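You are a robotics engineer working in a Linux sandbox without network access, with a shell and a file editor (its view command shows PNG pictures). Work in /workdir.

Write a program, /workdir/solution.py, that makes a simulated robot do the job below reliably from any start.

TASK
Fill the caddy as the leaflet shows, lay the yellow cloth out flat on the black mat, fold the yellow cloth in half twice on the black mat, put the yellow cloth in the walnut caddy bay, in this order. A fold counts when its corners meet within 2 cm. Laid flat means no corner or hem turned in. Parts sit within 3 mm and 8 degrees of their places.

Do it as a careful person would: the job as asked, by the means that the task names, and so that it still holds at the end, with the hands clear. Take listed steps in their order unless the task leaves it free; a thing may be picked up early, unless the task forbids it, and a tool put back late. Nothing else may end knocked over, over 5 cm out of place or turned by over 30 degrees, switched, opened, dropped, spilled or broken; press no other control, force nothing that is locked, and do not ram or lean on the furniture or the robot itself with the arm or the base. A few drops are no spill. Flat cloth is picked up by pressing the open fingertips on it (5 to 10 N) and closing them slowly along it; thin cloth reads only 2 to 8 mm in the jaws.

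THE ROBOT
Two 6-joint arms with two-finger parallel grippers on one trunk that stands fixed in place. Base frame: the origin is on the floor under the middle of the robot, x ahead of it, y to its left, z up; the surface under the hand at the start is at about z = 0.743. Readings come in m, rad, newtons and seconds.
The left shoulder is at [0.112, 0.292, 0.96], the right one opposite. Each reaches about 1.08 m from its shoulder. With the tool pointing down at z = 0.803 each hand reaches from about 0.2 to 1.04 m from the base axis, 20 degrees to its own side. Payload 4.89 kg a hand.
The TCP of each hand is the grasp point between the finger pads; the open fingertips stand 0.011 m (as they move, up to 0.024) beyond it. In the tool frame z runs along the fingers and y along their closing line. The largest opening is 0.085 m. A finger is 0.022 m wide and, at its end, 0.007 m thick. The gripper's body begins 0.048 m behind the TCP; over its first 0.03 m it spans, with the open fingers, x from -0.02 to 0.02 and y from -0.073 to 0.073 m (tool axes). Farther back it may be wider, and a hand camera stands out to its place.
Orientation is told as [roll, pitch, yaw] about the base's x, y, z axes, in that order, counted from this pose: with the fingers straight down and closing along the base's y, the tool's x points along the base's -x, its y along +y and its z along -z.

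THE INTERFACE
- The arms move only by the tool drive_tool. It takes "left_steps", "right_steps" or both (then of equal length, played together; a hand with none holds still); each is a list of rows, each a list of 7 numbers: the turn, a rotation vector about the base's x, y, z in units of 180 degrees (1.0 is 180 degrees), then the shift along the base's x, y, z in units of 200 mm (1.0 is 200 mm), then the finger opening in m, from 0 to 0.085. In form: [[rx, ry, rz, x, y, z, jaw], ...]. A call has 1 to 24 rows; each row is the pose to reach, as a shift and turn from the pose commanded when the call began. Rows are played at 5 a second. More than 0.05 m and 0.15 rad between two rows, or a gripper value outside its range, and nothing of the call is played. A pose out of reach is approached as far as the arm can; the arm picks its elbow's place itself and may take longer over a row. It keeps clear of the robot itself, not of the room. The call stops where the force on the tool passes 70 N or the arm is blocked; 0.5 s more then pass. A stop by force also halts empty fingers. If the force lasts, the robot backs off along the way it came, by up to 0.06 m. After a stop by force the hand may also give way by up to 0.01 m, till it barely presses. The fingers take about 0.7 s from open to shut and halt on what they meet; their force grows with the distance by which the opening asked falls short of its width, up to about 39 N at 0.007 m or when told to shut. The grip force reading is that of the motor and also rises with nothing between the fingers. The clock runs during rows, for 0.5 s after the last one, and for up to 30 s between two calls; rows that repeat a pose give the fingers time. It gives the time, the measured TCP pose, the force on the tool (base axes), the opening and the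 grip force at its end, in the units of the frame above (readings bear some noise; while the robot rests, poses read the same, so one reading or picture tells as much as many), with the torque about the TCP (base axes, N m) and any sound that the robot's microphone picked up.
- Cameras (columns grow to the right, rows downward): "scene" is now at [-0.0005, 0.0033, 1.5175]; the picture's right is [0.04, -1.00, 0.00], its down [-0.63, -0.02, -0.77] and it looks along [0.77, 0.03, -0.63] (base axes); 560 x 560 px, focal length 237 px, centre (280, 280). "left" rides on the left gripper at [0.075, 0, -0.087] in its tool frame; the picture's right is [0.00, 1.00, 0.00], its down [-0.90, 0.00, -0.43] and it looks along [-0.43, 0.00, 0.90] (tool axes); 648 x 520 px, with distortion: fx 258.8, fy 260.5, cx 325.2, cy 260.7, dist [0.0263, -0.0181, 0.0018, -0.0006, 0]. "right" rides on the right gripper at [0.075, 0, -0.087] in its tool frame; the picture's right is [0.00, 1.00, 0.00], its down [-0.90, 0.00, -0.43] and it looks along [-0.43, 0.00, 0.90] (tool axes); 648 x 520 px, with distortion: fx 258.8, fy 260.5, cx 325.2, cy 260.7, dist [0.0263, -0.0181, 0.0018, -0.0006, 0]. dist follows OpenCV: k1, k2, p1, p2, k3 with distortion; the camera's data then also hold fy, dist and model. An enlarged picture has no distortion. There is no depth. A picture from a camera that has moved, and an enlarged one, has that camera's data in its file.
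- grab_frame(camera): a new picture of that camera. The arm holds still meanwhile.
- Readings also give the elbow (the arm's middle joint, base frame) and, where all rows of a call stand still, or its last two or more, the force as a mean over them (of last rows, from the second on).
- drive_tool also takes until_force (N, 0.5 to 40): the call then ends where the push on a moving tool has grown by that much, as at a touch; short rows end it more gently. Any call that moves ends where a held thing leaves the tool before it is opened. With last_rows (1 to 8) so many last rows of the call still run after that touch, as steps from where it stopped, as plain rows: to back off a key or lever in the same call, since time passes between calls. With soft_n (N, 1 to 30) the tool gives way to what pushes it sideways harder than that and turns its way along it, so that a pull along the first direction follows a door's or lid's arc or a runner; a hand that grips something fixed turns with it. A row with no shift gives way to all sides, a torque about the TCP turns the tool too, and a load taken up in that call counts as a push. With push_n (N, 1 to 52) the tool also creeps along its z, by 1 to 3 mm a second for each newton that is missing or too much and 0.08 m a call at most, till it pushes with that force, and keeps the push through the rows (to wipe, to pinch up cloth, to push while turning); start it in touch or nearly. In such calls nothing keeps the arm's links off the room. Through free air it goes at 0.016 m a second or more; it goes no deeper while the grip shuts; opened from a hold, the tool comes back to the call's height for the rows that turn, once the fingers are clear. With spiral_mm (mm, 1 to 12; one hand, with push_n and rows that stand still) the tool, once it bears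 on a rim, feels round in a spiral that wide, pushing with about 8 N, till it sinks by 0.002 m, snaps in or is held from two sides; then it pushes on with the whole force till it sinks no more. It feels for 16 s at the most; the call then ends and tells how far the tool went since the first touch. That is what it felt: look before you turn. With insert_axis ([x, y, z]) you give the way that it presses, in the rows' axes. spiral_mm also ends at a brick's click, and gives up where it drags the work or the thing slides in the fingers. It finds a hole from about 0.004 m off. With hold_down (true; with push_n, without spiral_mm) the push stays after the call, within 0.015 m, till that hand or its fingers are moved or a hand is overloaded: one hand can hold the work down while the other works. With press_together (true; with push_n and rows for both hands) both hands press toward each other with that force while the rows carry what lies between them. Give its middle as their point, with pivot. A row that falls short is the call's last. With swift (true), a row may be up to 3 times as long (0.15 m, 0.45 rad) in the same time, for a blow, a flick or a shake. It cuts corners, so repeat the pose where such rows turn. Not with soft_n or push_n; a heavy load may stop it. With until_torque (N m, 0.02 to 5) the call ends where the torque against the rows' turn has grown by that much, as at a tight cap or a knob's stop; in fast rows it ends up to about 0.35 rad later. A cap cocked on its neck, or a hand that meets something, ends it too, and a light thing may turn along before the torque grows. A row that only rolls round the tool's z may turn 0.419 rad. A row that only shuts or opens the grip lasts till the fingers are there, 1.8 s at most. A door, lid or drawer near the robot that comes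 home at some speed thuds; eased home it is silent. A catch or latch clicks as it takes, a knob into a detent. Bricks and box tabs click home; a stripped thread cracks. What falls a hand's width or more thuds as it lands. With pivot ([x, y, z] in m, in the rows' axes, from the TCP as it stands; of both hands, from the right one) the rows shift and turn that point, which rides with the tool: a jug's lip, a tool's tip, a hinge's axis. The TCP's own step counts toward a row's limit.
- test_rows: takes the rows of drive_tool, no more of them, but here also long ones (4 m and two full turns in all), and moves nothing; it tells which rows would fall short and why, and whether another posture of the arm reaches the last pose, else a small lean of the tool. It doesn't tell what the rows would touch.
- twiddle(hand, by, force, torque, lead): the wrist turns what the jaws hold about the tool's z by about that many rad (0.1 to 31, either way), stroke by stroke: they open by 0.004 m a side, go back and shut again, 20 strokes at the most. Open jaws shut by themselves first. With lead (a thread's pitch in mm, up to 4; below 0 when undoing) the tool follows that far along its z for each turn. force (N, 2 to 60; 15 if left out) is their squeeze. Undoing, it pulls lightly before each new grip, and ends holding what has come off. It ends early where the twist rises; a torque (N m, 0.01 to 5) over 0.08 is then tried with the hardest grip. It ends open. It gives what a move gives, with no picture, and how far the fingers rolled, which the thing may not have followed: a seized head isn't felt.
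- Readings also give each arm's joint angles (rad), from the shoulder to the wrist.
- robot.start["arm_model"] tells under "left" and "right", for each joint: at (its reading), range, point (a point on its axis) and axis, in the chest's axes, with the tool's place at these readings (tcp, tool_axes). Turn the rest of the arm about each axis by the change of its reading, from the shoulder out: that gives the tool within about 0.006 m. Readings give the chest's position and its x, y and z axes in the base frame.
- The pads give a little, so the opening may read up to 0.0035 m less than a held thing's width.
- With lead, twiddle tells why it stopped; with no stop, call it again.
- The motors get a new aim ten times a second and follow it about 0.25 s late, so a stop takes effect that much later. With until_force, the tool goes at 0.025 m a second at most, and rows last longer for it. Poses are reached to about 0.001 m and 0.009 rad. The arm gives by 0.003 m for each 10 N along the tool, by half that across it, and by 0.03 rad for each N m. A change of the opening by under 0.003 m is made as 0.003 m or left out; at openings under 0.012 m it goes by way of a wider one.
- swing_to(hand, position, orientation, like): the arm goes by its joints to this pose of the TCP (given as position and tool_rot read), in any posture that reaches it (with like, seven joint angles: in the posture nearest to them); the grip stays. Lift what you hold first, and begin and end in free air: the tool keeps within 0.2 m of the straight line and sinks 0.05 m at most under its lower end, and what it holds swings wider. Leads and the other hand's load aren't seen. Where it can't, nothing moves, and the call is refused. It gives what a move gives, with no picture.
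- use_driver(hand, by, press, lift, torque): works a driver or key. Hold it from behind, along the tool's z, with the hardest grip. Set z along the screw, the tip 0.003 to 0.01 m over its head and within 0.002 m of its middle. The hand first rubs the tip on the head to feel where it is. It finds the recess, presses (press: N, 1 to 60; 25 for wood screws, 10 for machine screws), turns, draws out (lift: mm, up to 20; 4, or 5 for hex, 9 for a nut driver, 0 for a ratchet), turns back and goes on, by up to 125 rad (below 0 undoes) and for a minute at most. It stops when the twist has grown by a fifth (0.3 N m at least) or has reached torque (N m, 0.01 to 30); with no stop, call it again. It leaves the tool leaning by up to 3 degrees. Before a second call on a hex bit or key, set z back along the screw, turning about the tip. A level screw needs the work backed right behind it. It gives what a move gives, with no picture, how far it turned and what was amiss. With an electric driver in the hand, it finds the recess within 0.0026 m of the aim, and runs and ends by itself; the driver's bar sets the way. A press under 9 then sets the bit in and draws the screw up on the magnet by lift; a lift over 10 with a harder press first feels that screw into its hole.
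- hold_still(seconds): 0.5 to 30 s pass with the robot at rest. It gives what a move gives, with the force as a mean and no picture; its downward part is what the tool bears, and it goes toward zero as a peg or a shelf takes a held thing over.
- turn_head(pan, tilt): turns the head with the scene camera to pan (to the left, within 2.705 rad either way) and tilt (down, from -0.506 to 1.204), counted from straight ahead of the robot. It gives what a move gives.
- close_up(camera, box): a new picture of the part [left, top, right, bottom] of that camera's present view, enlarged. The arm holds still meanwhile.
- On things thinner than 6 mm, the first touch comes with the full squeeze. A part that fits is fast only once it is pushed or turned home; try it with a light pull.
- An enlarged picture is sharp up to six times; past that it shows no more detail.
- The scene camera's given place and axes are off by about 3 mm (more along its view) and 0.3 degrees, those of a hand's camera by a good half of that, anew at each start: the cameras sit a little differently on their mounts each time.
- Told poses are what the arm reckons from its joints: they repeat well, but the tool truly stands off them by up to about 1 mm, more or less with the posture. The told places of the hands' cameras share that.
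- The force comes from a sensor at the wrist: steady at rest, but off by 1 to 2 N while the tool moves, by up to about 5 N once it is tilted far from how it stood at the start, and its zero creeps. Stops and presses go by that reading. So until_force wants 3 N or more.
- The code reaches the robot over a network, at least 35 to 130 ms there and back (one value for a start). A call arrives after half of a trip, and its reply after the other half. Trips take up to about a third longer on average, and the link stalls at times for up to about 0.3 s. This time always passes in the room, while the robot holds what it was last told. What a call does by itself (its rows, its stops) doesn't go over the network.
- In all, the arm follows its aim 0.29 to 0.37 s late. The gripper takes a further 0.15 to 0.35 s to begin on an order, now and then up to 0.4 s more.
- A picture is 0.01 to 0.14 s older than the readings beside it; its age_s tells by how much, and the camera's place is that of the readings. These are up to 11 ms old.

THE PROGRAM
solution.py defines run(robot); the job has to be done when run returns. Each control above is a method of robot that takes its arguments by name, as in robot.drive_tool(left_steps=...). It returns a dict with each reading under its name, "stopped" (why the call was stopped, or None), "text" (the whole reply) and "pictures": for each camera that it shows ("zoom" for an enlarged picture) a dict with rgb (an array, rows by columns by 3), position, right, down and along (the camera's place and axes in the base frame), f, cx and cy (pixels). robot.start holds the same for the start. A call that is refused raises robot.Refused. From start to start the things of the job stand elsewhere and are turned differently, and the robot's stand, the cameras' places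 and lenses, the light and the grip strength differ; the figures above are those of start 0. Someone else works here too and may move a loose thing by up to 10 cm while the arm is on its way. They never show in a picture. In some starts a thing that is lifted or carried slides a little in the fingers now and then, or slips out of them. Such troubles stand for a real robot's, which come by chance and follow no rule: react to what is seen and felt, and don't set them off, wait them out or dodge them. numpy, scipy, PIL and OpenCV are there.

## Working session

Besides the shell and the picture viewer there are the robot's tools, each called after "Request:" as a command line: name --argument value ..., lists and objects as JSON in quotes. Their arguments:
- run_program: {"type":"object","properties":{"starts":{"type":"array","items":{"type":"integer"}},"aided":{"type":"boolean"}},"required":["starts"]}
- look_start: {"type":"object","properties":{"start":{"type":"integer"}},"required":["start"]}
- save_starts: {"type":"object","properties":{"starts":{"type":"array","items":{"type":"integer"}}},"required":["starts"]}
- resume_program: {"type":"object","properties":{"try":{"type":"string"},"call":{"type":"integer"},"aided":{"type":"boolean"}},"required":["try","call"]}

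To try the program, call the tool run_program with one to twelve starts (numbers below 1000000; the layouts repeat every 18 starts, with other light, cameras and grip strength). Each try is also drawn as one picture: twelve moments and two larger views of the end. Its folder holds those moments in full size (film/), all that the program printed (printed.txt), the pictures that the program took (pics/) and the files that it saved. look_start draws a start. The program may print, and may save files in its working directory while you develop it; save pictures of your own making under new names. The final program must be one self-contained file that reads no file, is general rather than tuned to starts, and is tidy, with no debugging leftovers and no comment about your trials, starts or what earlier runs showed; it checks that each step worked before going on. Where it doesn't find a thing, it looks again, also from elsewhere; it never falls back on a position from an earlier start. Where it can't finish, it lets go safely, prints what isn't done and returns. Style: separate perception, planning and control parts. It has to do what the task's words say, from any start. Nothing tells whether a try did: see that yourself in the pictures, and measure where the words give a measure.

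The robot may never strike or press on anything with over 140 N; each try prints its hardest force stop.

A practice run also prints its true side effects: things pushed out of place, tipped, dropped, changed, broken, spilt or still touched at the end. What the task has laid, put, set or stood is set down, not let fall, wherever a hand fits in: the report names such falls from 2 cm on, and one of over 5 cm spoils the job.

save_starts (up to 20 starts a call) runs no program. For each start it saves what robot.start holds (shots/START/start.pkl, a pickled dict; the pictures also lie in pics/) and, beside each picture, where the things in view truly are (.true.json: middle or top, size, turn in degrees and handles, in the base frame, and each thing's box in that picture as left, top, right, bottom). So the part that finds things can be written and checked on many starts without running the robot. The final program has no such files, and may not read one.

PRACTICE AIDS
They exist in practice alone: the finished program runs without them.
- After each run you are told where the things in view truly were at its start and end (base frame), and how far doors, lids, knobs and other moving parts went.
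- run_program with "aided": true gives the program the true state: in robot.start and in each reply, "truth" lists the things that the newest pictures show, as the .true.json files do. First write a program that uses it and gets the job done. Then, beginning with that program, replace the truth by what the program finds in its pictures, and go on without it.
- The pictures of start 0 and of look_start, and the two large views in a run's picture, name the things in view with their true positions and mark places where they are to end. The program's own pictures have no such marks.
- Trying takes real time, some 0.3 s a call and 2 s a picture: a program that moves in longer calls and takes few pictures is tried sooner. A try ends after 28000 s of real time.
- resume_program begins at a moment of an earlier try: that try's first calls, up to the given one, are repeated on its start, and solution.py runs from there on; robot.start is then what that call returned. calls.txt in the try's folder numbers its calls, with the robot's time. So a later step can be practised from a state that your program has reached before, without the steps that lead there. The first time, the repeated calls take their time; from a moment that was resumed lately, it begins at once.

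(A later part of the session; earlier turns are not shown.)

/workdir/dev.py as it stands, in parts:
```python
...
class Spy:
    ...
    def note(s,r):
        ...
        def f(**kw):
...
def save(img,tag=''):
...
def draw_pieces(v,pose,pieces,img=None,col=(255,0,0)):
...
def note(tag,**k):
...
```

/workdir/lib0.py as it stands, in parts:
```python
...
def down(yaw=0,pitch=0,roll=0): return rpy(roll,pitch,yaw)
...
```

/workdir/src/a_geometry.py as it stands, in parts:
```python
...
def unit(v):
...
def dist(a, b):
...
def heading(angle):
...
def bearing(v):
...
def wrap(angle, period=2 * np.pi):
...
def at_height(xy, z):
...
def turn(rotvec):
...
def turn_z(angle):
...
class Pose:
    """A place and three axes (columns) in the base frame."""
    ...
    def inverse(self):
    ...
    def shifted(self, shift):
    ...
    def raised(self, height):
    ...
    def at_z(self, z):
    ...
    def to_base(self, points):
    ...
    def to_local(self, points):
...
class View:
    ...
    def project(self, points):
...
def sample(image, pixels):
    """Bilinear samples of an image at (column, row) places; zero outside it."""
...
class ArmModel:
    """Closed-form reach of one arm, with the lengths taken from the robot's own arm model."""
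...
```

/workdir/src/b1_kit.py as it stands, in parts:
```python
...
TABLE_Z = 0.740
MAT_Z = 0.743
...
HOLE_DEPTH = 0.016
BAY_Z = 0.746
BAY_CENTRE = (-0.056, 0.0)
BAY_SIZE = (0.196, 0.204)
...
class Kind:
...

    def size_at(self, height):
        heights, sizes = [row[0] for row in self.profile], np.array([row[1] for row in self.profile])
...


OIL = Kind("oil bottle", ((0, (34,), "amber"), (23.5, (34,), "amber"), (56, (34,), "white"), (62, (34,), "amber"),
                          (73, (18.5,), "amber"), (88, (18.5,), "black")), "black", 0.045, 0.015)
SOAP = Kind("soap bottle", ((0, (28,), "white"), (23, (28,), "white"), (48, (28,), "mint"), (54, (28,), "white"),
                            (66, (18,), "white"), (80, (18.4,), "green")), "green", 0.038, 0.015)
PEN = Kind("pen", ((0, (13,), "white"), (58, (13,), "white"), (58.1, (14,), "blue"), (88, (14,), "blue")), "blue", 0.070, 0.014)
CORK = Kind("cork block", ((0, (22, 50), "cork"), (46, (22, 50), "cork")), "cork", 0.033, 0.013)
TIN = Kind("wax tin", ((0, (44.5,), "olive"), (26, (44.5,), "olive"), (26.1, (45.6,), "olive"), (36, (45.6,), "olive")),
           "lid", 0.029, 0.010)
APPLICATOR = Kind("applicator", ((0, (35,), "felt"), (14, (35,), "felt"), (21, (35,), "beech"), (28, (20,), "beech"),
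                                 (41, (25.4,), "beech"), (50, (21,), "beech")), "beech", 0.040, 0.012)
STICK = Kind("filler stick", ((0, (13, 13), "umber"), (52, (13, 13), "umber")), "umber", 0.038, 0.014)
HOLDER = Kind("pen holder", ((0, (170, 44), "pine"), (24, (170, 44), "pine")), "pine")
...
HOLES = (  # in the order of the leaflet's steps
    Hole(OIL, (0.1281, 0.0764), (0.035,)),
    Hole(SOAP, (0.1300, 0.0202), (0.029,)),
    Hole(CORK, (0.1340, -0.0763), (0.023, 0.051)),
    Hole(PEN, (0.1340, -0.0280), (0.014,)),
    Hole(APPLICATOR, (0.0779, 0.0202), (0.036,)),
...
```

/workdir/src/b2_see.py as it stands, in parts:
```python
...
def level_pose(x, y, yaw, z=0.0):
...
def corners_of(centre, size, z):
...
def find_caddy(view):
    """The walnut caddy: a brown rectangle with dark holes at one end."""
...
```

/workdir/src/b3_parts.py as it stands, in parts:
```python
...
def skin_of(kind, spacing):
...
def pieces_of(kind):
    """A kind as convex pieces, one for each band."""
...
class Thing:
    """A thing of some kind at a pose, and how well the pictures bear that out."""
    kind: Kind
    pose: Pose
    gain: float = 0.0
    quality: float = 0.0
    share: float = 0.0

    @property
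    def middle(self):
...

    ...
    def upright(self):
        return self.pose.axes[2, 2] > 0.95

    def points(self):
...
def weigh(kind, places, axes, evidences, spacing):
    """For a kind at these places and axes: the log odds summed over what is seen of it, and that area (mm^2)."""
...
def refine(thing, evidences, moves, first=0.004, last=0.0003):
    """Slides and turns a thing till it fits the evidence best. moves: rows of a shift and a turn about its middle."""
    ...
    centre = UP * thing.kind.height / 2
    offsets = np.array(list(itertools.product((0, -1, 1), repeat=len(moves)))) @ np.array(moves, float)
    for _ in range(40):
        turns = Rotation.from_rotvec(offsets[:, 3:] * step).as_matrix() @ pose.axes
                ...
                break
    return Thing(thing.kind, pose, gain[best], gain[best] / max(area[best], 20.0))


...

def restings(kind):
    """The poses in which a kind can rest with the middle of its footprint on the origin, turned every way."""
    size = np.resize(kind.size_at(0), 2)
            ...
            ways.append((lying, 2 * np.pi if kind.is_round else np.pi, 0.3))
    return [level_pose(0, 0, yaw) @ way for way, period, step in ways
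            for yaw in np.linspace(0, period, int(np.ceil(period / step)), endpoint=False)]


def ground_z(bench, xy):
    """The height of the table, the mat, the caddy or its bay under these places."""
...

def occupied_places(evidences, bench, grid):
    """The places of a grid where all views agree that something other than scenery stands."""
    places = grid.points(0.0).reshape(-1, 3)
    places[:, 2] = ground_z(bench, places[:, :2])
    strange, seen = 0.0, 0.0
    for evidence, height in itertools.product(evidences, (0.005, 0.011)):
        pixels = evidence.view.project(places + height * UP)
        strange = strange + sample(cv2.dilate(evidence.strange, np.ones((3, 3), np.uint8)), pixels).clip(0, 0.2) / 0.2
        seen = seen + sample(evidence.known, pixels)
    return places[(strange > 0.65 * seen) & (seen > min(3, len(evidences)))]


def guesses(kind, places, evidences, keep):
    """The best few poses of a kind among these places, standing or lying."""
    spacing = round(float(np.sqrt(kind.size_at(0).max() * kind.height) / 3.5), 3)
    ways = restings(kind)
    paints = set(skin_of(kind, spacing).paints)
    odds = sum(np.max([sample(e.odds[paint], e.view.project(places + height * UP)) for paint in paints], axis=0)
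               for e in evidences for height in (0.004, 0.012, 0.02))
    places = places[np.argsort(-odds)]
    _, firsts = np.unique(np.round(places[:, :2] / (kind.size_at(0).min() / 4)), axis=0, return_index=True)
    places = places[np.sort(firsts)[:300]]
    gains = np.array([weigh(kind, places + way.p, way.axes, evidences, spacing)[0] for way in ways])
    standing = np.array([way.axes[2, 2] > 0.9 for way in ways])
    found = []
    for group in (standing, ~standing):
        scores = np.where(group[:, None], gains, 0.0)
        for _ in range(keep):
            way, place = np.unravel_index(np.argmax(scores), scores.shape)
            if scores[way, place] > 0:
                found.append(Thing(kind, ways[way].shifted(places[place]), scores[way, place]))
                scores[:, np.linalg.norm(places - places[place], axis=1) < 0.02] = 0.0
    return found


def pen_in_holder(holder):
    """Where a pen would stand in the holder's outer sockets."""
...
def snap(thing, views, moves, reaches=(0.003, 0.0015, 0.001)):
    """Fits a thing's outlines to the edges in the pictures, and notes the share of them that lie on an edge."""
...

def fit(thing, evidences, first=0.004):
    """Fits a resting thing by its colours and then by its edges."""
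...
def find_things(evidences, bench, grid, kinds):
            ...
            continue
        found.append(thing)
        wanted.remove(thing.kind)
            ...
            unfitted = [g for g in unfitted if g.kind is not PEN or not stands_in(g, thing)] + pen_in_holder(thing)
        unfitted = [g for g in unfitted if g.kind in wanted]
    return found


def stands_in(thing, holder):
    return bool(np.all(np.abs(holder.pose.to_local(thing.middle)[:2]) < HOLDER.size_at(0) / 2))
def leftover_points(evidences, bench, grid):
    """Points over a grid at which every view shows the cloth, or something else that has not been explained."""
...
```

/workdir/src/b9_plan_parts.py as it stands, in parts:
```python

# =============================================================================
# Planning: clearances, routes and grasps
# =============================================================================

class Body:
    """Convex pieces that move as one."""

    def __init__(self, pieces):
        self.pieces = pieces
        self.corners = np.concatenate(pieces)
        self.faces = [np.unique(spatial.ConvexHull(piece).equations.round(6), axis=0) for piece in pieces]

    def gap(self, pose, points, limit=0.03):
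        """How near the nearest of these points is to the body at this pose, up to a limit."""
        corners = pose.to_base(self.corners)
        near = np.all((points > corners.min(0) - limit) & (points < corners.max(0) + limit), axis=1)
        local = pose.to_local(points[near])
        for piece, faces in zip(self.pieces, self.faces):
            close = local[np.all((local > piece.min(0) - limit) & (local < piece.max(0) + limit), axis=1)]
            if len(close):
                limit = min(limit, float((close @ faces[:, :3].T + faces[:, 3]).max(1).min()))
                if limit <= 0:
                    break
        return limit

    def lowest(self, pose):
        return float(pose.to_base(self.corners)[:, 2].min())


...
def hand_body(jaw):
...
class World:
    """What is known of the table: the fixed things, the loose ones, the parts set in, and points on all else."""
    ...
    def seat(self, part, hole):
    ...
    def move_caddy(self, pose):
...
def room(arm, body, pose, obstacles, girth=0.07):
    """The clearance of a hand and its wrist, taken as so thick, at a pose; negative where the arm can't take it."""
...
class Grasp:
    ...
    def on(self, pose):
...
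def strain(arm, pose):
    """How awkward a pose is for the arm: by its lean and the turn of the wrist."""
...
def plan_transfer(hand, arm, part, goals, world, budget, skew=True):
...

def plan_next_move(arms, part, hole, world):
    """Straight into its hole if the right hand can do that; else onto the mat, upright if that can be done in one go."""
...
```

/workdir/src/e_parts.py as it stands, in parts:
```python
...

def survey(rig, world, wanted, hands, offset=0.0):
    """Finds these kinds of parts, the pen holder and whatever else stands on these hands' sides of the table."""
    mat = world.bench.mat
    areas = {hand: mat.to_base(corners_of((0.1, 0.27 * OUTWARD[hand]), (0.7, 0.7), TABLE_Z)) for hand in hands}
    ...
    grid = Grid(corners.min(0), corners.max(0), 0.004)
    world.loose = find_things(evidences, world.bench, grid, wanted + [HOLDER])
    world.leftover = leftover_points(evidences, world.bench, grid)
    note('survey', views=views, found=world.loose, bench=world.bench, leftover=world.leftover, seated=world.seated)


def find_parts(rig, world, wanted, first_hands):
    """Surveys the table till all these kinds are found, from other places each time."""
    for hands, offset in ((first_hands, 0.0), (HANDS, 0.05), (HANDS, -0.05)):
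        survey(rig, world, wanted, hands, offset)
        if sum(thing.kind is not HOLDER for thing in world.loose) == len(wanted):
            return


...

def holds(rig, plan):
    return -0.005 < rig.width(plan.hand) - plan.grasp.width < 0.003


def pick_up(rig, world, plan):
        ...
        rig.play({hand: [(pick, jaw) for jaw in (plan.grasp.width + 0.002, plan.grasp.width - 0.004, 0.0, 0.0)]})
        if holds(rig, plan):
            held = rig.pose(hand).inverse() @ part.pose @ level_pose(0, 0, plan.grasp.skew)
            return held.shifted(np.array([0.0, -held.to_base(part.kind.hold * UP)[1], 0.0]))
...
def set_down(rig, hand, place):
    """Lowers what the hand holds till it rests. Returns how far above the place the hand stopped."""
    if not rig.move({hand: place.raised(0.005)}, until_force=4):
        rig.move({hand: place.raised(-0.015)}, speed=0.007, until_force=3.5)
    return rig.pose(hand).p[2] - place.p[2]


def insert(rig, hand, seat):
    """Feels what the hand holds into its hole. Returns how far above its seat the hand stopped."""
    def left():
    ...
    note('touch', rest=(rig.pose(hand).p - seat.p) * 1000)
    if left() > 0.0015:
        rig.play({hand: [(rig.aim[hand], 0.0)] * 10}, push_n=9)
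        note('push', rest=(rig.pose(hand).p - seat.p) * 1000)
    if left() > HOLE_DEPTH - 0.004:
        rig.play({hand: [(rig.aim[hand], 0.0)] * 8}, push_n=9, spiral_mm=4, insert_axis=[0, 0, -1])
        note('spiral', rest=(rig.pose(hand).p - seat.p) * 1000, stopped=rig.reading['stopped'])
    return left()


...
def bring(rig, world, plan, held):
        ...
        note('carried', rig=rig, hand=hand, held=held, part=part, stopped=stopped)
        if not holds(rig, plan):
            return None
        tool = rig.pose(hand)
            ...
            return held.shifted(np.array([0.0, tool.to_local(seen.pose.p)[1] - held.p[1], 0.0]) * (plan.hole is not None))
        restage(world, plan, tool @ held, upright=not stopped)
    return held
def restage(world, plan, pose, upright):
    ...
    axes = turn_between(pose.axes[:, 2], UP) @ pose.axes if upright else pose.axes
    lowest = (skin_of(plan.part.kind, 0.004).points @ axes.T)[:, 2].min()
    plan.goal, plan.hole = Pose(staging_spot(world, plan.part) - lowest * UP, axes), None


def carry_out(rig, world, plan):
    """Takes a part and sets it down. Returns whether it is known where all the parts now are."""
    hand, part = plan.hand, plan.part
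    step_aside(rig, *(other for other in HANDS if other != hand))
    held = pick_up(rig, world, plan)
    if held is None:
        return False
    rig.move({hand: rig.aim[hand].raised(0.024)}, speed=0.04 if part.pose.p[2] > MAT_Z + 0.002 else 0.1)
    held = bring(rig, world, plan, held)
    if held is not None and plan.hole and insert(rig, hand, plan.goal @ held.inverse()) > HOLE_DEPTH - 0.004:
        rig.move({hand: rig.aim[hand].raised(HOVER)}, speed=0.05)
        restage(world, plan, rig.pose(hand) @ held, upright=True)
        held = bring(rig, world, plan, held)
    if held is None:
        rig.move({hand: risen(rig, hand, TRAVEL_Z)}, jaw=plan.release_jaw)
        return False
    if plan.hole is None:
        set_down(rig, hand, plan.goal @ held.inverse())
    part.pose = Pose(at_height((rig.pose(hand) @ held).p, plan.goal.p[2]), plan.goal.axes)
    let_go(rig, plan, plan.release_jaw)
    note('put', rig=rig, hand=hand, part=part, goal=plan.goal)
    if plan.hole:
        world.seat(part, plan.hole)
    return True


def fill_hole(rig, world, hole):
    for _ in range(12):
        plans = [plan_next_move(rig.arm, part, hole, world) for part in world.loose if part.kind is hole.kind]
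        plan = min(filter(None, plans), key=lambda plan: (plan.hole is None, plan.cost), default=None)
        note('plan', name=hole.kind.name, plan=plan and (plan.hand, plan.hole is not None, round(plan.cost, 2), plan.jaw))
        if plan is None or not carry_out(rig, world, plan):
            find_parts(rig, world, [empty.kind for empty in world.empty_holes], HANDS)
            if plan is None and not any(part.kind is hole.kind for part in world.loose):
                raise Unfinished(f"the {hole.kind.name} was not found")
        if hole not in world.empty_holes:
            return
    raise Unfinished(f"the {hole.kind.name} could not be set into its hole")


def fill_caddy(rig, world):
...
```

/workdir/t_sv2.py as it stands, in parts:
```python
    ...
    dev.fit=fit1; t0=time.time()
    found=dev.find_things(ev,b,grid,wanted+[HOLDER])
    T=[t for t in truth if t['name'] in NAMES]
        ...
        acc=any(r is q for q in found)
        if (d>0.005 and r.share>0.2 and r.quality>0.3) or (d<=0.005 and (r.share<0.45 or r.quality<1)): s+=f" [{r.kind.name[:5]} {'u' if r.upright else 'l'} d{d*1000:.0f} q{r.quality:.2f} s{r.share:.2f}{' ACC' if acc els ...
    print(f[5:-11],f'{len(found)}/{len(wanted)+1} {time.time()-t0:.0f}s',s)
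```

View /workdir/pics/m.png

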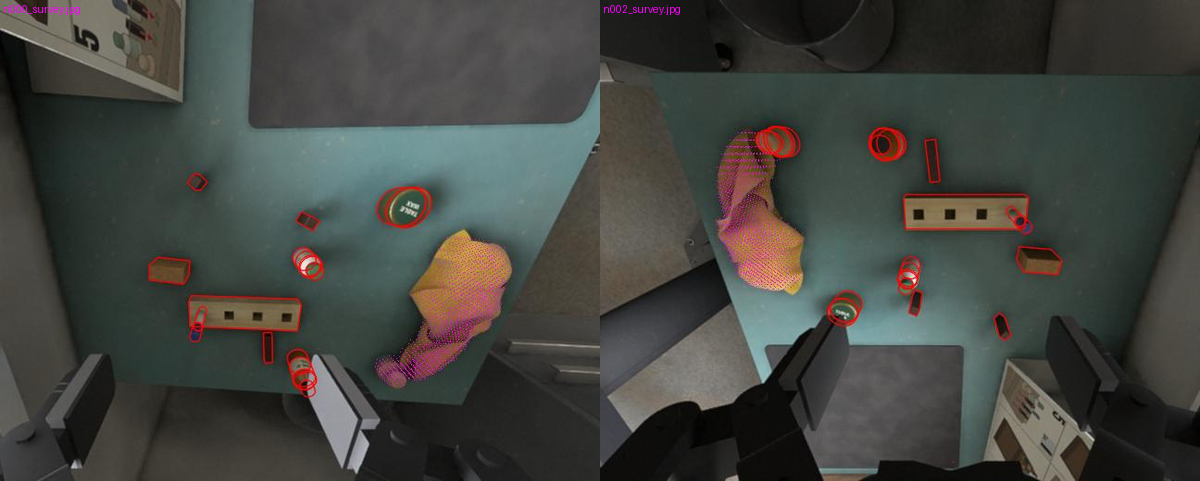

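```bash
cd /workdir && python - <<'E'
import re
p='src/b3_parts.py'; s=open(p).read()
def sub(a,b):
    global s
    assert s.count(a)==1,(s.count(a),a); s=s.replace(a,b)
sub('''    """A thing of some kind at a pose, and how well the pictures bear that out."""
    kind: Kind
    pose: Pose
    gain: float = 0.0
    quality: float = 0.0
    share: float = 0.0
''','''    """A thing of some kind at a pose, and how well the pictures bear that out. A tumbled one doesn't rest on level ground."""
    kind: Kind
    pose: Pose
    gain: float = 0.0
    quality: float = 0.0
    share: float = 0.0
    tumbled: bool = False
''')
sub('''        return self.pose.axes[2, 2] > 0.95
''','''        return self.pose.axes[2, 2] > 0.95 and not self.tumbled

    @property
    def score(self):
        return self.gain * self.share * (0.8 if self.tumbled else 1.0)
''')
sub('''    offsets = np.array(list(itertools.product((0, -1, 1), repeat=len(moves)))) @ np.array(moves, float)
''','''    mixes = np.array(list(itertools.product((0, -1, 1), repeat=len(moves))))
    offsets = mixes[np.abs(mixes).sum(1) <= (3 if len(moves) <= 3 else 1)] @ np.array(moves, float)
''')
sub('''    return Thing(thing.kind, pose, gain[best], gain[best] / max(area[best], 20.0))
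''','''    return replace(thing, pose=pose, gain=gain[best], quality=gain[best] / max(area[best], 20.0))
''')
sub('''def restings(kind):''','''def free_moves(thing):
    """The ways in which a tumbled thing can lie differently."""
    x, y, z = thing.pose.axes.T
    turns = [2 * x / thing.kind.height, 2 * y / thing.kind.height, 2 * z / thing.kind.size_at(0).max()]
    return [(*shift, 0, 0, 0) for shift in (x, y, z)] + [(0, 0, 0, *axis) for axis in turns[:2 if thing.kind.is_round else 3]]


def restings(kind):''')
sub('''    """The poses in which a kind can rest with the middle of its footprint on the origin, turned every way."""''',
    '''    """For each way in which a kind can rest, its poses with the middle of its footprint on the origin."""''')
sub('''    return [level_pose(0, 0, yaw) @ way for way, period, step in ways
            for yaw in np.linspace(0, period, int(np.ceil(period / step)), endpoint=False)]
''','''    if kind is TIN:
        ways.append((Pose(kind.height * UP, FINGERS_DOWN), period, 0.5))
    return [[level_pose(0, 0, yaw) @ way for yaw in np.linspace(0, period, int(np.ceil(period / step)), endpoint=False)]
            for way, period, step in ways]


def tumblings(kind):
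    """Poses of a kind turned every way about its middle, which lies a little over the origin."""
    size = kind.size_at(0)
    rolls = np.arange(0, 0.1 if kind.is_round else np.pi / 2 if size[0] == size[1] else np.pi, np.pi / 4)
    frames = [turn_z(yaw) @ turn([0, tilt, 0]) @ turn_z(roll) for tilt in np.radians(np.arange(0, 181 if kind.is_round else 91, 22.5))
              for yaw in np.linspace(0, 2 * np.pi, 1 + int(15 * np.sin(tilt)), endpoint=False) for roll in rolls]
    return [Pose(0.008 * UP - axes[:, 2] * kind.height / 2, axes) for axes in frames]
''')
a=s.index('def occupied_places'); b=s.index('def pen_in_holder')
s=s[:a]+'''def occupied_places(evidences, bench, grid):
    """The places of a grid, on the ground and above it, just over which most views show something other than scenery."""
    feet = grid.points(0.0).reshape(-1, 3)
    feet[:, 2] = ground_z(bench, feet[:, :2])
    heights = 0.005 + 0.006 * np.arange(9)
    strange, seen = 0.0, 0.0
    for evidence in evidences:
        pixels = evidence.view.project(feet + heights[:, None, None] * UP)
        strange = strange + sample(cv2.dilate(evidence.strange, np.ones((3, 3), np.uint8)), pixels).clip(0, 0.2) / 0.2
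        seen = seen + sample(evidence.known, pixels)
    strange, seen = strange[:-1] + strange[1:], seen[:-1] + seen[1:]
    layers, cells = np.nonzero((strange > 0.65 * seen) & (seen > 3))
    return feet[np.unique(cells[layers < 4])], feet[cells] + 0.006 * layers[:, None] * UP


def guesses(kind, places, groups, evidences, keep):
    """For each group of poses, the best few of them shifted to one of these places, with their gains."""
    spacing = round(float(np.sqrt(kind.size_at(0).max() * kind.height) / 3.5), 3)
    paints = set(skin_of(kind, spacing).paints)
    odds = sum(np.max([sample(e.odds[paint], e.view.project(places + height * UP)) for paint in paints], axis=0)
               for e in evidences for height in (0.004, 0.012, 0.02))
    places = places[np.argsort(-odds)]
    _, firsts = np.unique(np.round(places / (kind.size_at(0).min() / 4)), axis=0, return_index=True)
    places = places[np.sort(firsts)[:300]]
    for ways in groups:
        gains = np.array([weigh(kind, places + way.p, way.axes, evidences, spacing)[0] for way in ways])
        for _ in range(keep):
            way, place = np.unravel_index(np.argmax(gains), gains.shape)
            if gains[way, place] > 0:
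                yield ways[way].shifted(places[place]), gains[way, place]
                gains[:, np.linalg.norm(places - places[place], axis=1) < 0.02] = 0.0


'''+s[b:]
a=s.index('def fit(thing'); b=s.index('        found.append(thing)')
s=s[:a]+'''def fit(thing, evidences):
    """Fits a thing by its colours and then by its edges."""
    moves = free_moves if thing.tumbled else level_moves
    thing = refine(thing, evidences, moves(thing), last=0.0007 if thing.tumbled else 0.0015)
    return snap(thing, [evidence.view for evidence in evidences], moves(thing))


def find_things(evidences, bench, grid, kinds, fallen):
    """Finds things of these kinds (a kind may be listed more than once) on a grid, the plainest first.

    The kinds listed as fallen are looked for in any pose, the others resting on level ground.
    """
    feet, places = occupied_places(evidences, bench, grid)
    wanted, found, unfitted, fitted = list(kinds), [], [], []
    for kind in dict.fromkeys(kinds if len(feet) else []):
        keep = kinds.count(kind) + 2
        unfitted += [Thing(kind, *guess) for guess in guesses(kind, feet, restings(kind), evidences, keep + 1)]
        if kind in fallen:
            unfitted += [Thing(kind, *guess, tumbled=True) for guess in guesses(kind, places, [tumblings(kind)], evidences, keep)]
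    while unfitted or fitted:
        guess = max(unfitted, key=lambda g: g.gain, default=None)
        thing = max(fitted, key=lambda g: g.score, default=None)
        if thing is None or (guess is not None and guess.gain > 0.8 * thing.score):
            unfitted = [g for g in unfitted if g is not guess]
            guess = fit(guess, evidences)
            fitted += [guess] if guess.quality > 0.4 and guess.share + 0.1 * guess.quality > 0.4 else []
            continue
'''+s[b:]
open(p,'w').write(s)
E
sed -i 's/found=dev.find_things(ev,b,grid,wanted+\[HOLDER\])/found=dev.find_things(ev,b,grid,wanted+[HOLDER],wanted[:1] if k.get("seated") else [])/; s/{.u. if r.upright else .l.}/{"T" if r.tumbled else "u" if r.upright else "l"}/; s/or r.quality<1)): s+=/or r.quality<1 or r.tumbled and acc)) and r.kind.name!="pen holder": s+=/; s/^    s=..$/    s=""/' t_sv2.py; sed -i "s/{\"T\" if r.tumbled else \"u\" if r.upright else \"l\"}/{'T' if r.tumbled else 'u' if r.upright else 'l'}/; s/if (d>0.005 and r.share>0.2 and r.quality>0.3) or (d<=0.005/if ((d>0.005 and r.share>0.2 and r.quality>0.3) or (d<=0.005/; s/r.tumbled and acc)) and/r.tumbled and acc))) and/" t_sv2.py; python t_sv2.py runs/013_start13/n0{00,19,29,30,31}_survey.pkl runs/013_start6/n00{0,1}_survey.pkl runs/013_start0/n0{00,33,39}_survey.pkl
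```

```text
013_start13/n000 10/10 3s  [cork  l d2 q2.07 s0.41] [wax t u d1 q2.00 s0.33] [wax t l d2 q1.26 s0.28] [wax t u d1 q2.00 s0.33 ACC] [wax t l d1 q1.28 s0.26] [wax t l d5 q1.12 s0.32] [wax t u d1 q2.00 s0.33]
013_start13/n019 8/8 7s  [cork  l d2 q2.42 s0.41] [wax t u d0 q1.98 s0.31 ACC] [wax t l d5 q1.14 s0.31] [wax t l d1 q1.30 s0.25] [wax t u d0 q1.98 s0.31] [wax t l d5 q1.14 s0.30]
013_start13/n029 7/7 6s  [wax t u d1 q2.00 s0.34 ACC] [pen T d1 q2.21 s0.84 ACC] [wax t l d5 q1.16 s0.31] [wax t l d2 q1.32 s0.27] [wax t u d1 q2.00 s0.34]
013_start13/n030 7/7 5s  [wax t u d1 q2.02 s0.36 ACC] [pen T d1 q2.21 s0.84 ACC] [wax t l d1 q1.30 s0.25] [wax t u d1 q2.02 s0.36] [wax t l d5 q1.14 s0.30]
013_start13/n031 7/7 6s  [wax t u d1 q1.92 s0.34 ACC] [pen T d1 q2.18 s0.87 ACC] [wax t l d0 q1.20 s0.23] [wax t l d5 q1.04 s0.28]
013_start6/n000 9/10 3s  [wax t u d1 q2.01 s0.44 ACC] [wax t l d2 q0.80 s0.32]
013_start6/n001 9/10 6s  [wax t u d1 q2.00 s0.40 ACC]
013_start0/n000 10/10 3s  [cork  l d2 q2.17 s0.40] [wax t u d2 q1.91 s0.40 ACC]
013_start0/n033 5/5 4s  [fille u d1 q1.27 s0.45 ACC]
013_start0/n039 4/4 4s  [fille T d1 q0.00 s0.84] [fille T d2 q0.00 s0.86]
```

```bash
cd /workdir && cat > t_x.py <<'E'
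from t_sv2 import *
k,truth,b,ev,grid,wanted=load('runs/013_start6/n000_survey.pkl')
k2,truth2,*_=load('runs/013_start6/n002_survey.pkl')
t=[f for f in k2['found'] if f.kind.name=='applicator'][0]; t=Thing(APPLICATOR,t.pose); print(t.pose.p, grid.low, grid.low+np.array(grid.shape)*grid.step)
feet,places=occupied_places(ev,b,grid); print(len(feet),len(places),np.linalg.norm(feet-t.pose.p,axis=1).min())
r=fit(t,ev); print(r.gain,r.quality,r.share,r.pose.p)
for g in guesses(APPLICATOR,feet,restings(APPLICATOR),ev,4): print(g[0].p,g[0].axes[2,2].round(),g[1])
ims=[]
for e in ev:
    c=e.view.project(t.middle).round().astype(int); im=draw_pieces(e.view,t.pose,pieces_of(APPLICATOR)[:1]); im[e.known==0]//=2
    ims.append(cv2.getRectSubPix(im,(140,140),tuple(map(float,np.clip(c,0,e.view.size)))))
Image.fromarray(cv2.resize(np.hstack(ims),None,fx=1.5,fy=1.5)).save('pics/m.png')
E
python t_x.py
```

```text
[0.647  0.4869 0.74  ] [ 0.4598 -0.1155] [1.1638 0.5885]
2721 16796 0.0018507833802117743
2448.8396949121225 1.9916596424934738 0.48043981194496155 [0.6469 0.4868 0.74  ]
[0.8438 0.3885 0.74  ] 1.0 2379.9746695727636
[0.8638 0.3925 0.74  ] 1.0 2138.6946382991887
[0.8198 0.3925 0.74  ] 1.0 2072.9752665290457
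[0.8918 0.3965 0.74  ] 1.0 1717.5104277316943
[0.8534 0.4249 0.7575] 0.0 2176.0972001135865
[0.9006 0.4083 0.7575] 0.0 1874.6863333002493
[0.8254 0.4289 0.7575] 0.0 1765.7329994814727
[0.9246 0.4008 0.7575] 0.0 1624.4725059548612
```

View /workdir/pics/m.png

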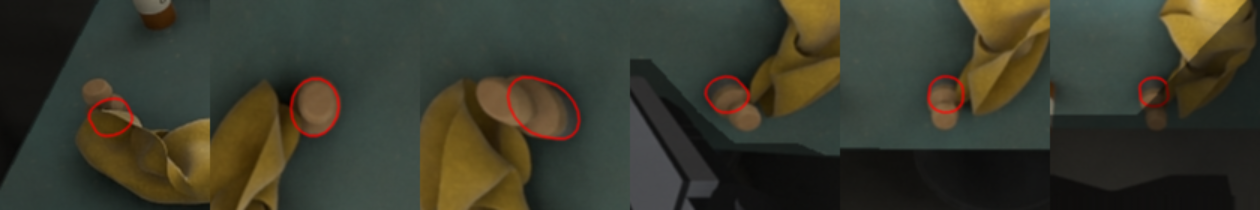

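```bash
cd /workdir && python - <<'E'
def edit(p,*pairs):
    s=open(p).read()
    for a,b in pairs:
        assert s.count(a)==1,(p,s.count(a),a); s=s.replace(a,b)
    open(p,'w').write(s)
open('ed.py','w').write('''def edit(p,*pairs):
    s=open(p).read()
    for a,b in pairs:
        assert s.count(a)==1,(p,s.count(a),a); s=s.replace(a,b)
    open(p,'w').write(s)
def between(p,a,b,new):
    s=open(p).read(); i=s.index(a); j=s.index(b,i) if b else len(s); open(p,'w').write(s[:i]+new+s[j:])
''')
edit('src/b3_parts.py',('''        unfitted = [g for g in unfitted if g.kind in wanted]
    return found
''','''        unfitted = [g for g in unfitted if g.kind in wanted]
    return found + find_things(evidences, bench, grid, wanted, fallen) if found and wanted else found
'''))
E
python t_sv2.py runs/013_start6/n00{0,1}_survey.pkl; grep -n "def fingertip_pose" -A14 src/b9z_plan_cloth.py; grep -n "def over_fingertips" -A12 src/b9z_plan_cloth.py; grep -n "def fingertips" -A4 src/b9z_plan_cloth.py; python - <<'E'
import json,glob
for s in (0,8,9):
    d=json.load(open(f'/workdir/shots/{s}/pics/000_scene.true.json'))
    d=d if isinstance(d,list) else d.get('things',d)
    print(s,[(t['name'],t.get('top') or t.get('centre'),t.get('size')) for t in d if t['name'] not in ('table oil bottle','wood soap bottle','touch up pen','cork block','wax tin','wax applicator','filler stick')])
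E
```

```text
013_start6/n000 10/10 4s  [wax t u d1 q2.01 s0.44 ACC] [wax t l d2 q0.80 s0.32]
013_start6/n001 10/10 8s  [wax t u d1 q2.00 s0.40 ACC]
69:def fingertip_pose(arm, spot, z, yaw, jaw):
70-    """The pose with both fingertips down at a spot, leaning about the closing line as far as the reach asks."""
71-    side = heading(yaw) * np.sign(heading(yaw) @ heading(arm.azimuth(at_height(spot, z))))
72-    for lean in np.arange(0.0, 0.65, 0.05):
73-        axes = tool_axes(yaw, side * lean)
74-        pose = Pose(at_height(spot, z + FINGER_WIDTH / 2 * np.sin(lean)) - axes[:, 2] * fingertip_reach(jaw), axes)
75-        if arm.spare(pose) > 0.004 and arm.spare(pose.raised(0.04)) > 0.002:
76-            return pose
77-    return None
78-
79-
80-@dataclass
81-class Hold:
82-    """A hand's hold on the cloth: its pose at the pinch, and its yaw less the bearing of the corner's diagonal."""
83-    hand: str
128:def over_fingertips(arm, tips, yaw, lean=(0.0, 0.0)):
129-    """The pose with the shut fingertips at this point, leaning away from the shoulder no more than the reach asks."""
130-    outward = heading(arm.azimuth(tips))
131-    frames = (tool_axes(yaw, lean + outward * extra) for extra in np.arange(0.0, 1.2, 0.04))
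132-    poses = [Pose(tips - axes[:, 2] * fingertip_reach(0.0), axes) for axes in frames]
133-    return next((pose for pose in poses if arm.spare(pose) > 0.006), max(poses, key=arm.spare))
134-
135-
136-def fingertips(pose):
137-    return pose.to_base([0.0, 0.0, fingertip_reach(0.0)])
138-
139-
140-@dataclass
136:def fingertips(pose):
137-    return pose.to_base([0.0, 0.0, fingertip_reach(0.0)])
138-
139-
140-@dataclass
0 [('yellow cloth', [0.576, 0.372, 0.762], None), ('black mat', [0.662, 0.015, 0.743], [0.37, 0.37]), ('walnut caddy bay', [0.601, -0.305, 0.746], [0.204, 0.196]), ('pen holder', [0.747, 0.435, 0.752], [0.044, 0.17, 0.024]), ('walnut caddy', [0.657, -0.305, 0.757], [0.22, 0.324, 0.034])]
8 [('yellow cloth', [0.397, 0.36, 0.76], None), ('black mat', [0.512, -0.035, 0.743], [0.37, 0.37]), ('walnut caddy bay', [0.451, -0.355, 0.746], [0.204, 0.196]), ('pen holder', [0.607, 0.341, 0.752], [0.044, 0.17, 0.024]), ('leaflet', [0.828, -0.119, 0.873], [0.42, 0.193, 0.265]), ('walnut caddy', [0.507, -0.355, 0.757], [0.22, 0.324, 0.034])]
9 [('yellow cloth', [0.683, 0.343, 0.76], None), ('black mat', [0.812, 0.015, 0.743], [0.37, 0.37]), ('walnut caddy bay', [0.751, -0.305, 0.746], [0.204, 0.196]), ('pen holder', [0.951, 0.439, 0.752], [0.044, 0.17, 0.024])]
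```

```bash
cd /workdir && grep -h -A3 ">> touch" runs/013_*/log.txt | grep -E ">> (touch|push|spiral)" | sed "s/{'rest': array(//" | awk '{printf "%s ", $0; if (NR%1==0) print ""}' | python -c "
import sys,re
for l in sys.stdin:
    v=[float(x) for x in re.findall(r'-?\d+\.\d*',l)][:3]; print(l.split()[1][0]+'%.1f'%v[2],end=' ')
"; echo; grep -h ">> .* put " runs/013_*/log.txt | grep goal | python -c "
import sys,re,numpy as np
for l in sys.stdin:
    m=re.findall(r'true-est \[(.*?)\] tilt (\S+)',l)
    if len(m)==2:
        d=np.array(m[1][0].split(),float)
        if np.abs(d).max()>1.6 or (m[1][1]!='None' and float(m[1][1])>2): print(l[:200].strip())
" | head
```

```text
t0.0 t0.0 t0.3 t0.2 t0.0 t-0.4 t-0.3 t15.4 p-0.4 t0.0 t-0.1 t-0.1 t0.1 t-0.0 t0.2 t-0.0 t-0.1 t-0.1 t-0.3 t-0.1 t-0.2 t0.2 t0.0 t0.2 t-0.2 t-0.1 t-0.1 t0.0 t-0.3 t14.5 p-0.4 t0.1 t-0.1 t0.2 t-0.0 t0.1 t-0.1 t0.1 t-0.2 t-0.2 t14.4 p-0.5 t-0.2 t-0.1 t0.1 t-0.1 t14.0 p-0.4 t0.1 t-0.3 t0.1 t-0.1 
>> 10 put soap bottle {'hand': 'left'} w 0.0365 true-est [ 0.1 -1.2  0. ] tilt 0 yaw -69.0 (est 0) goal true-est [-0.6 -2.   0. ] tilt 0 yaw -69.0 (est 0)
>> 54 put filler stick {'hand': 'left'} w 0.0209 true-est [-1.  -1.6  0. ] tilt 0 yaw -30.0 (est 60) goal true-est [-0.7 -1.8  0. ] tilt 0 yaw -30.0 (est 60)
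```

```bash
cd /workdir && python - <<'E'
from ed import *
edit('src/b1_kit.py',('''    def size_at(self''','''    @property
    def is_reversible(self):
        return len(self.profile) == 2

    def size_at(self'''))
edit('src/b3_parts.py',('''        found.append(thing)
''','''        found.append(top_first(thing))
'''),('''def stands_in(thing''','''def top_first(thing):
    """The thing with the end that is higher, or else nearer the robot, as its top, if its ends are alike."""
    if thing.kind.is_reversible and thing.pose.axes[:, 2] @ (-1.0, 0.0, 4.0) < 0:
        return replace(thing, pose=thing.pose @ Pose(thing.kind.height * UP, FINGERS_DOWN))
    return thing


def stands_in(thing'''))
between('src/b9_plan_parts.py','def plan_next_move',None,'''def resting_at(kind, spot, axes):
    """The pose with these axes at which a part rests with its middle over a spot on the ground."""
    lowest = (skin_of(kind, 0.004).points @ axes.T)[:, 2].min()
    return Pose(spot - at_height(axes[:, 2] * kind.height / 2, lowest), axes)


def lying_poses(part, spot):
    """For each side of a part, the nearest to facing up first: poses on a spot with it up and the top toward the robot."""
    up = part.pose.axes[2]
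    angles = (bearing(up) if part.kind.is_round else 0.0) + np.arange(4) * np.pi / 2
    for angle in sorted(angles, key=lambda angle: -heading(angle) @ up[:2]):
        yield [resting_at(part.kind, spot, turn_z(yaw) @ turn([0, -np.pi / 2, 0]) @ turn_z(-angle)) for yaw in (-0.8, -0.4, 0.0, 0.4, 0.8)]


def plan_next_move(arms, part, hole, world):
    """Straight into its hole if the right hand can do that; else onto the mat, upright if that can be done in one go."""
    spot = staging_spot(world, part)
    stages = [([level_pose(*spot[:2], yaw, MAT_Z) for yaw in np.radians(np.arange(0, 360, 30))], None, 4.0)]
    if part.upright:
        stages.insert(0, (seats(hole, world.bench.caddy), hole, 3.0 if dist(part.pose.p, spot) < 0.05 else 0.5))
    else:
        stages += [(poses, None, 4.0) for poses in lying_poses(part, spot)]
    for goals, into, budget in stages:
        best = None
        for hand in [RIGHT] if into else sorted(HANDS, key=lambda hand: dist(arms[hand].base, part.middle)):
            best = plan_transfer(hand, arms[hand], part, goals, world, best.cost if best else budget, not into) or best
        if best:
            return replace(best, hole=into)
    return None


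def plan_shove(arms, part, world, length=0.04):
    """A low push with shut fingertips that gives a part more room: the hand and its first and last pose; or None."""
    skin, own, obstacles = skin_of(part.kind, 0.004), part.points(), world.obstacles(but=part)
    ground, normals, body = own[:, 2].min(), skin.normals @ part.pose.axes.T, hand_body(0.0)
    walls = spatial.cKDTree(obstacles[obstacles[:, 2] > ground + 0.006, :2])
    low = np.flatnonzero((own[:, 2] < ground + 0.025) & (np.abs(normals[:, 2]) < 0.6))
    _, firsts = np.unique(np.round(np.hstack([own[low, :2] / 0.012, normals[low, :2] * 2])), axis=0, return_index=True)
    pushes = [(own[n, :2], bearing(normals[n]), -heading(bearing(normals[n]) + slant)) for n in low[firsts] for slant in (-0.6, 0.0, 0.6)]

    def merit(push):
        contact, _, way = push
        return walls.query([contact + 0.03 * way, part.middle[:2] + 0.02 * way])[0].clip(0, 0.04).sum() \\
            + 0.005 * way @ unit(world.bench.mat.p[:2] - contact)

    for contact, facing, way in sorted(pushes, key=merit, reverse=True):
        for hand, aside, yaw in itertools.product(HANDS, (0.0, 0.008, -0.008), facing + np.arange(4) * np.pi / 2):
            spots = contact + 0.017 * heading(facing) + aside * heading(facing + np.pi / 2) + np.outer((0, 0.5, 1), length * way)
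            z = max(ground, ground_z(world.bench, spots).max()) + 0.004
            poses = [fingertip_pose(arms[hand], spot, z, yaw, 0.0) for spot in spots]
            if all(poses) and strain(arms[hand], poses[0]) < 0.7 and body.gap(poses[0], own) > 0.002 and all(
                    room(arms[hand], body, pose, obstacles) > 0.0025 for pose in poses):
                return hand, poses[0], poses[-1]
    return None
''')
edit('src/e_parts.py',
('''def survey(rig, world, wanted, hands, offset=0.0):
    """Finds these kinds of parts, the pen holder and whatever else stands on these hands' sides of the table."""
''','''def survey(rig, world, wanted, fallen, hands, offset):
    """Finds these kinds of parts, the pen holder and whatever else stands on these hands' sides of the table."""
'''),
("wanted + [HOLDER])","wanted + [HOLDER], fallen)"),
("seated=world.seated)","seated=world.seated, wanted=wanted, fallen=fallen)"),
('''def find_parts(rig, world, wanted, first_hands):
    """Surveys the table till all these kinds are found, from other places each time."""
    for hands, offset in ((first_hands, 0.0), (HANDS, 0.05), (HANDS, -0.05)):
        survey(rig, world, wanted, hands, offset)
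        if sum(thing.kind is not HOLDER for thing in world.loose) == len(wanted):
            return
''','''def find_parts(rig, world, first_hands, fallen=(), shift=0.0):
    """Surveys the table till the parts for all empty holes are found, from other places each time."""
    wanted = [hole.kind for hole in world.empty_holes]
    for hands, offset in ((first_hands, 0.0), (HANDS, 0.05), (HANDS, -0.05)):
        survey(rig, world, wanted, fallen, hands, offset + shift)
        found = [thing.kind for thing in world.loose]
        fallen = [*fallen, *(kind for kind in wanted if found.count(kind) < wanted.count(kind))]
        if all(found.count(kind) == wanted.count(kind) for kind in wanted):
            return


def find_moved_caddy(rig, world):
    """Finds the caddy with the scene camera, and takes that place for it if it is plainly another."""
    step_aside(rig, *HANDS)
    known = world.bench.caddy
    seen = find_caddy(rig.zoom("scene", corners_of(known.p[:2], (0.6, 0.6), TABLE_Z)))
    if seen is not None and dist(seen.p, known.p) > 0.008:
        world.move_caddy(known @ level_pose(*known.to_local(seen.p)[:2], wrap(bearing(known.axes.T @ seen.axes[:, 0]), np.pi)))
'''),
('''def holds(rig, plan):
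    return -0.005 < rig.width(plan.hand) - plan.grasp.width < 0.003
''','''def has_part(rig, hand):
    return rig.width(hand) > 0.004 and rig.reading[hand + "_grasp_force"] > 8
'''),
("        if holds(rig, plan):\n            held =","        if -0.005 < rig.width(hand) - plan.grasp.width < 0.003:\n            held ="),
('''    """Lowers what the hand holds till it rests. Returns how far above the place the hand stopped."""''','''    """Lowers what the hand holds till it rests."""'''),
('''until_force=3.5)
    return rig.pose(hand).p[2] - place.p[2]
''','''until_force=3.5)
'''),
('''Returns how far above its seat the hand stopped."""''','''Returns whether it went all the way down."""'''),
("    if left() > 0.0015:\n","    if has_part(rig, hand) and left() > 0.0015:\n"),
("    if left() > HOLE_DEPTH - 0.004:\n        rig.play","    if has_part(rig, hand) and left() > HOLE_DEPTH - 0.004:\n        rig.play"),
("    return left()\n","    return has_part(rig, hand) and abs(left()) < 0.002\n"),
("        if not holds(rig, plan):\n","        if not has_part(rig, hand):\n"),
('''    lowest = (skin_of(plan.part.kind, 0.004).points @ axes.T)[:, 2].min()
    plan.goal, plan.hole = Pose(staging_spot(world, plan.part) - lowest * UP, axes), None
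''','''    plan.goal, plan.hole = resting_at(plan.part.kind, staging_spot(world, plan.part), axes), None
'''),
("restage(world, plan, tool @ held, upright=not stopped)","restage(world, plan, tool @ held, upright=not stopped and plan.goal.axes[2, 2] > 0.95)"),
)
between('src/e_parts.py','def carry_out',None,'''def carry_out(rig, world, plan):
    """Takes a part and sets it down. Returns whether it is known where all the parts now are."""
    hand, part = plan.hand, plan.part
    step_aside(rig, *(other for other in HANDS if other != hand))
    held = pick_up(rig, world, plan)
    if held is None:
        return False
    rig.move({hand: rig.aim[hand].raised(0.024)}, speed=0.04 if part.pose.p[2] > MAT_Z + 0.002 else 0.1)
    held = bring(rig, world, plan, held)
    if held is not None and plan.hole and not insert(rig, hand, plan.goal @ held.inverse()):
        rig.move({hand: rig.aim[hand].raised(HOVER)}, speed=0.05)
        restage(world, plan, rig.pose(hand) @ held, upright=True)
        held = bring(rig, world, plan, held) if has_part(rig, hand) else None
    if held is not None and plan.hole is None:
        set_down(rig, hand, plan.goal @ held.inverse())
    if held is None or not has_part(rig, hand):
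        rig.move({hand: risen(rig, hand, TRAVEL_Z)})
        return False
    part.pose, part.tumbled = Pose(at_height((rig.pose(hand) @ held).p, plan.goal.p[2]), plan.goal.axes), False
    let_go(rig, plan, plan.release_jaw)
    note('put', rig=rig, hand=hand, part=part, goal=plan.goal)
    if plan.hole:
        world.seat(part, plan.hole)
    return True


def shove(rig, world, part):
    """Pushes a part that can't be gripped away from what is in the way. Returns whether there was a way to do that."""
    push = plan_shove(rig.arm, part, world)
    note('shove', push=push and (push[0], fingertips(push[1]), push[2].p - push[1].p))
    if push is None:
        return False
    hand, first, last = push
    step_aside(rig, *(other for other in HANDS if other != hand))
    if not (travel(rig, world, hand, hand_body(0.0), first.raised(0.04), jaw=0.0) or rig.move({hand: first}, until_force=4, settle=1)):
        rig.move({hand: last}, speed=0.02, until_force=5)
    rig.move({hand: [rig.aim[hand].raised(0.04), risen(rig, hand, TRAVEL_Z)]}, speed=0.1)
    return True


def choose_move(arms, parts, hole, world):
    plans = filter(None, (plan_next_move(arms, part, hole, world) for part in parts))
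    return min(plans, key=lambda plan: (plan.hole is None, plan.cost), default=None)


def fill_hole(rig, world, hole):
    """Sets a part into this hole, looking for the parts afresh whenever one is not where it was expected."""
    for attempt in range(14):
        parts = [part for part in world.loose if part.kind is hole.kind]
        plan = choose_move(rig.arm, parts, hole, world)
        if parts and plan is None and not any(shove(rig, world, part) for part in parts):
            world.leftover = world.leftover[:0]
            plan = choose_move(rig.arm, parts, hole, world)
        note('plan', name=hole.kind.name, plan=plan and (plan.hand, plan.hole is not None, round(plan.cost, 2), plan.jaw))
        meant_for_hole = plan is not None and plan.hole is not None
        if plan is None or not carry_out(rig, world, plan):
            find_parts(rig, world, HANDS, [hole.kind], 0.02 * (attempt % 3 - 1))
            if not parts and not any(part.kind is hole.kind for part in world.loose):
                raise Unfinished(f"the {hole.kind.name} was not found")
        elif hole not in world.empty_holes:
            return
        elif meant_for_hole:
            find_moved_caddy(rig, world)
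    raise Unfinished(f"the {hole.kind.name} could not be set into its hole")


def fill_caddy(rig, world):
    find_parts(rig, world, [LEFT])
    for hole in HOLES:
        fill_hole(rig, world, hole)
    world.leftover = world.leftover[:0]
    note('filled')
''')
open('src/h_run.py','w').write('''

# =============================================================================
# The whole job
# =============================================================================

def hands_off(rig):
    """Sets down whatever the hands still hold, and takes them clear of the table."""
    for hand in HANDS:
        if rig.jaw[hand] == 0 and rig.width(hand) > 0.0007:
            rig.move({hand: rig.aim[hand].at_z(MAT_Z + 0.03)}, until_force=4)
            rig.set_jaws([hand], rig.width(hand) + 0.015, rows=3)
    step_aside(rig, *HANDS)


def run(robot):
    rig = Rig(robot)
    undone = ["filling the caddy", "laying the cloth flat, folding it twice and putting it in the bay"]
    try:
        world = World(set_up(rig))
        fill_caddy(rig, world)
        undone.pop(0)
        put_cloth_away(rig, world)
    except (Unfinished, robot.Refused) as trouble:
        print(f"Stopped, because {trouble}. Not done: {'; '.join(undone)}.")
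    finally:
        hands_off(rig)
''')
E
grep -n "def run\|^def \|^class " src/*.py | awk -F'[ (:]' '{print $4}' | sort | uniq -d
cat > t_x.py <<'E'
from t_sv2 import *
k,truth,b,ev,grid,wanted=load('runs/013_start13/n029_survey.pkl')
found=find_things(ev,b,grid,wanted+[HOLDER],[PEN])
w=World(b); w.loose=found; w.seated=k['seated']; w.leftover=leftover_points(ev,b,grid)
st=pickle.load(open('shots/13/start.pkl','rb')); arms={h:ArmModel(st['arm_model'][h],np.array(st['chest position'])) for h in HANDS}
pen=[f for f in found if f.kind is PEN][0]; print(pen.middle,pen.pose.axes[:,2],b.caddy.to_local(pen.middle))
t=time.time(); p=plan_next_move(arms,pen,HOLES[3],w); print(time.time()-t,p and (p.hand,p.cost,p.goal.axes[:,2],arms[p.hand].angles(p.grasp.on(pen.pose)),arms[p.hand].angles(p.goal@p.grasp.tool)))
t=time.time(); s=plan_shove(arms,pen,w); print(time.time()-t,s and (s[0],fingertips(s[1])-pen.middle,s[2].p-s[1].p))
# parts along the bay's walls
for kind in (PEN,STICK,OIL,SOAP,CORK,TIN,APPLICATOR):
  for name,(x,y,yaw) in dict(left=(0,1,0),far=(1,0,np.pi/2),corner=(1,1,0)).items():
    r=kind.size_at(0).min()/2; ext=np.array([kind.height/2,kind.size_at(0).max()/2])[::1 if yaw==0 else -1]
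    c=b.caddy.to_base([*(np.array(BAY_CENTRE)+np.array([x,y])*(np.array(BAY_SIZE)/2-ext-0.0005)),BAY_Z])
    th=top_first(Thing(kind,resting_at(kind,c,b.caddy.axes@turn_z(yaw)@turn([0,np.pi/2,0]))))
    w.loose=[th]; t=time.time(); p=plan_next_move(arms,th,HOLES[3],w); t1=time.time(); s=None if p else plan_shove(arms,th,w)
    print(kind.name,name,f'{t1-t:.1f}s',p and (p.hand,round(p.cost,2),p.goal.axes[2,2].round()),f'{time.time()-t1:.1f}s',s and (s[0],((fingertips(s[1])-th.middle)*1000).round(),((s[2].p-s[1].p)*1000).round()))
E
python t_x.py
```

```text
[ 0.6394 -0.1127  0.7671] [ 0.2533 -0.875   0.4126] [-0.0163  0.1423  0.7671]
1.6598379611968994 None
0.11426568031311035 ('left', array([-0.0307,  0.0258, -0.0193]), array([0.018 , 0.0357, 0.    ]))
pen left 1.3s None 1.3s ('left', array([ 61., -13.,  -3.]), array([-33., -23.,   0.]))
pen far 1.7s None 0.1s ('left', array([23., 12., 26.]), array([-38.,  -0.,  -1.]))
pen corner 1.4s None 0.6s ('left', array([-61., -13.,  -3.]), array([ 33., -22.,   0.]))
filler stick left 1.5s None 0.3s ('left', array([-43., -13.,  -2.]), array([ 33., -22.,   0.]))
filler stick far 1.3s None 0.1s ('left', array([23.,  0., 27.]), array([-38.,  -0.,  -1.]))
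filler stick corner 1.5s None 0.4s ('left', array([43., -1., 26.]), array([-33., -23.,   0.]))
oil bottle left 1.5s None 0.1s ('left', array([39., 20., 15.]), array([ -7., -39.,   0.]))
oil bottle far 1.7s None 0.1s ('left', array([26., 35., 15.]), array([-40.,  -0.,   0.]))
oil bottle corner 1.4s None 0.3s ('left', array([-61., -15., -13.]), array([ 33., -22.,   0.]))
soap bottle left 1.5s None 0.2s ('left', array([36., 20., 18.]), array([  5., -40.,   0.]))
soap bottle far 1.6s None 0.1s ('left', array([24., 29., 19.]), array([-39.,   4.,  -1.]))
soap bottle corner 1.4s None 0.1s ('left', array([-57.,  -8., -10.]), array([ 33., -22.,   0.]))
cork block left 1.5s None 0.1s ('left', array([-40.,  -4.,  -7.]), array([ 33., -22.,   0.]))
cork block far 1.5s None 0.1s ('left', array([ -7., -40.,  -6.]), array([-23.,  31.,  -1.]))
cork block corner 1.5s None 0.1s ('left', array([40.,  8., 21.]), array([-33., -23.,   0.]))
wax tin left 1.5s None 0.2s ('left', array([-35., -29., -19.]), array([ 33., -22.,   0.]))
wax tin far 1.6s None 0.1s ('left', array([-13., -35., -18.]), array([-20.,  33.,  -1.]))
wax tin corner 1.5s None 0.1s ('left', array([ 35., -21.,   9.]), array([-33., -23.,   0.]))
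applicator left 1.6s None 0.1s ('left', array([ 3., 25., 15.]), array([ 10., -39.,   0.]))
applicator far 3.5s None 0.3s ('left', array([25., 29., 15.]), array([-37.,  12.,  -1.]))
applicator corner 3.7s None 0.3s ('left', array([10., 22., 15.]), array([-20., -35.,   0.]))
```

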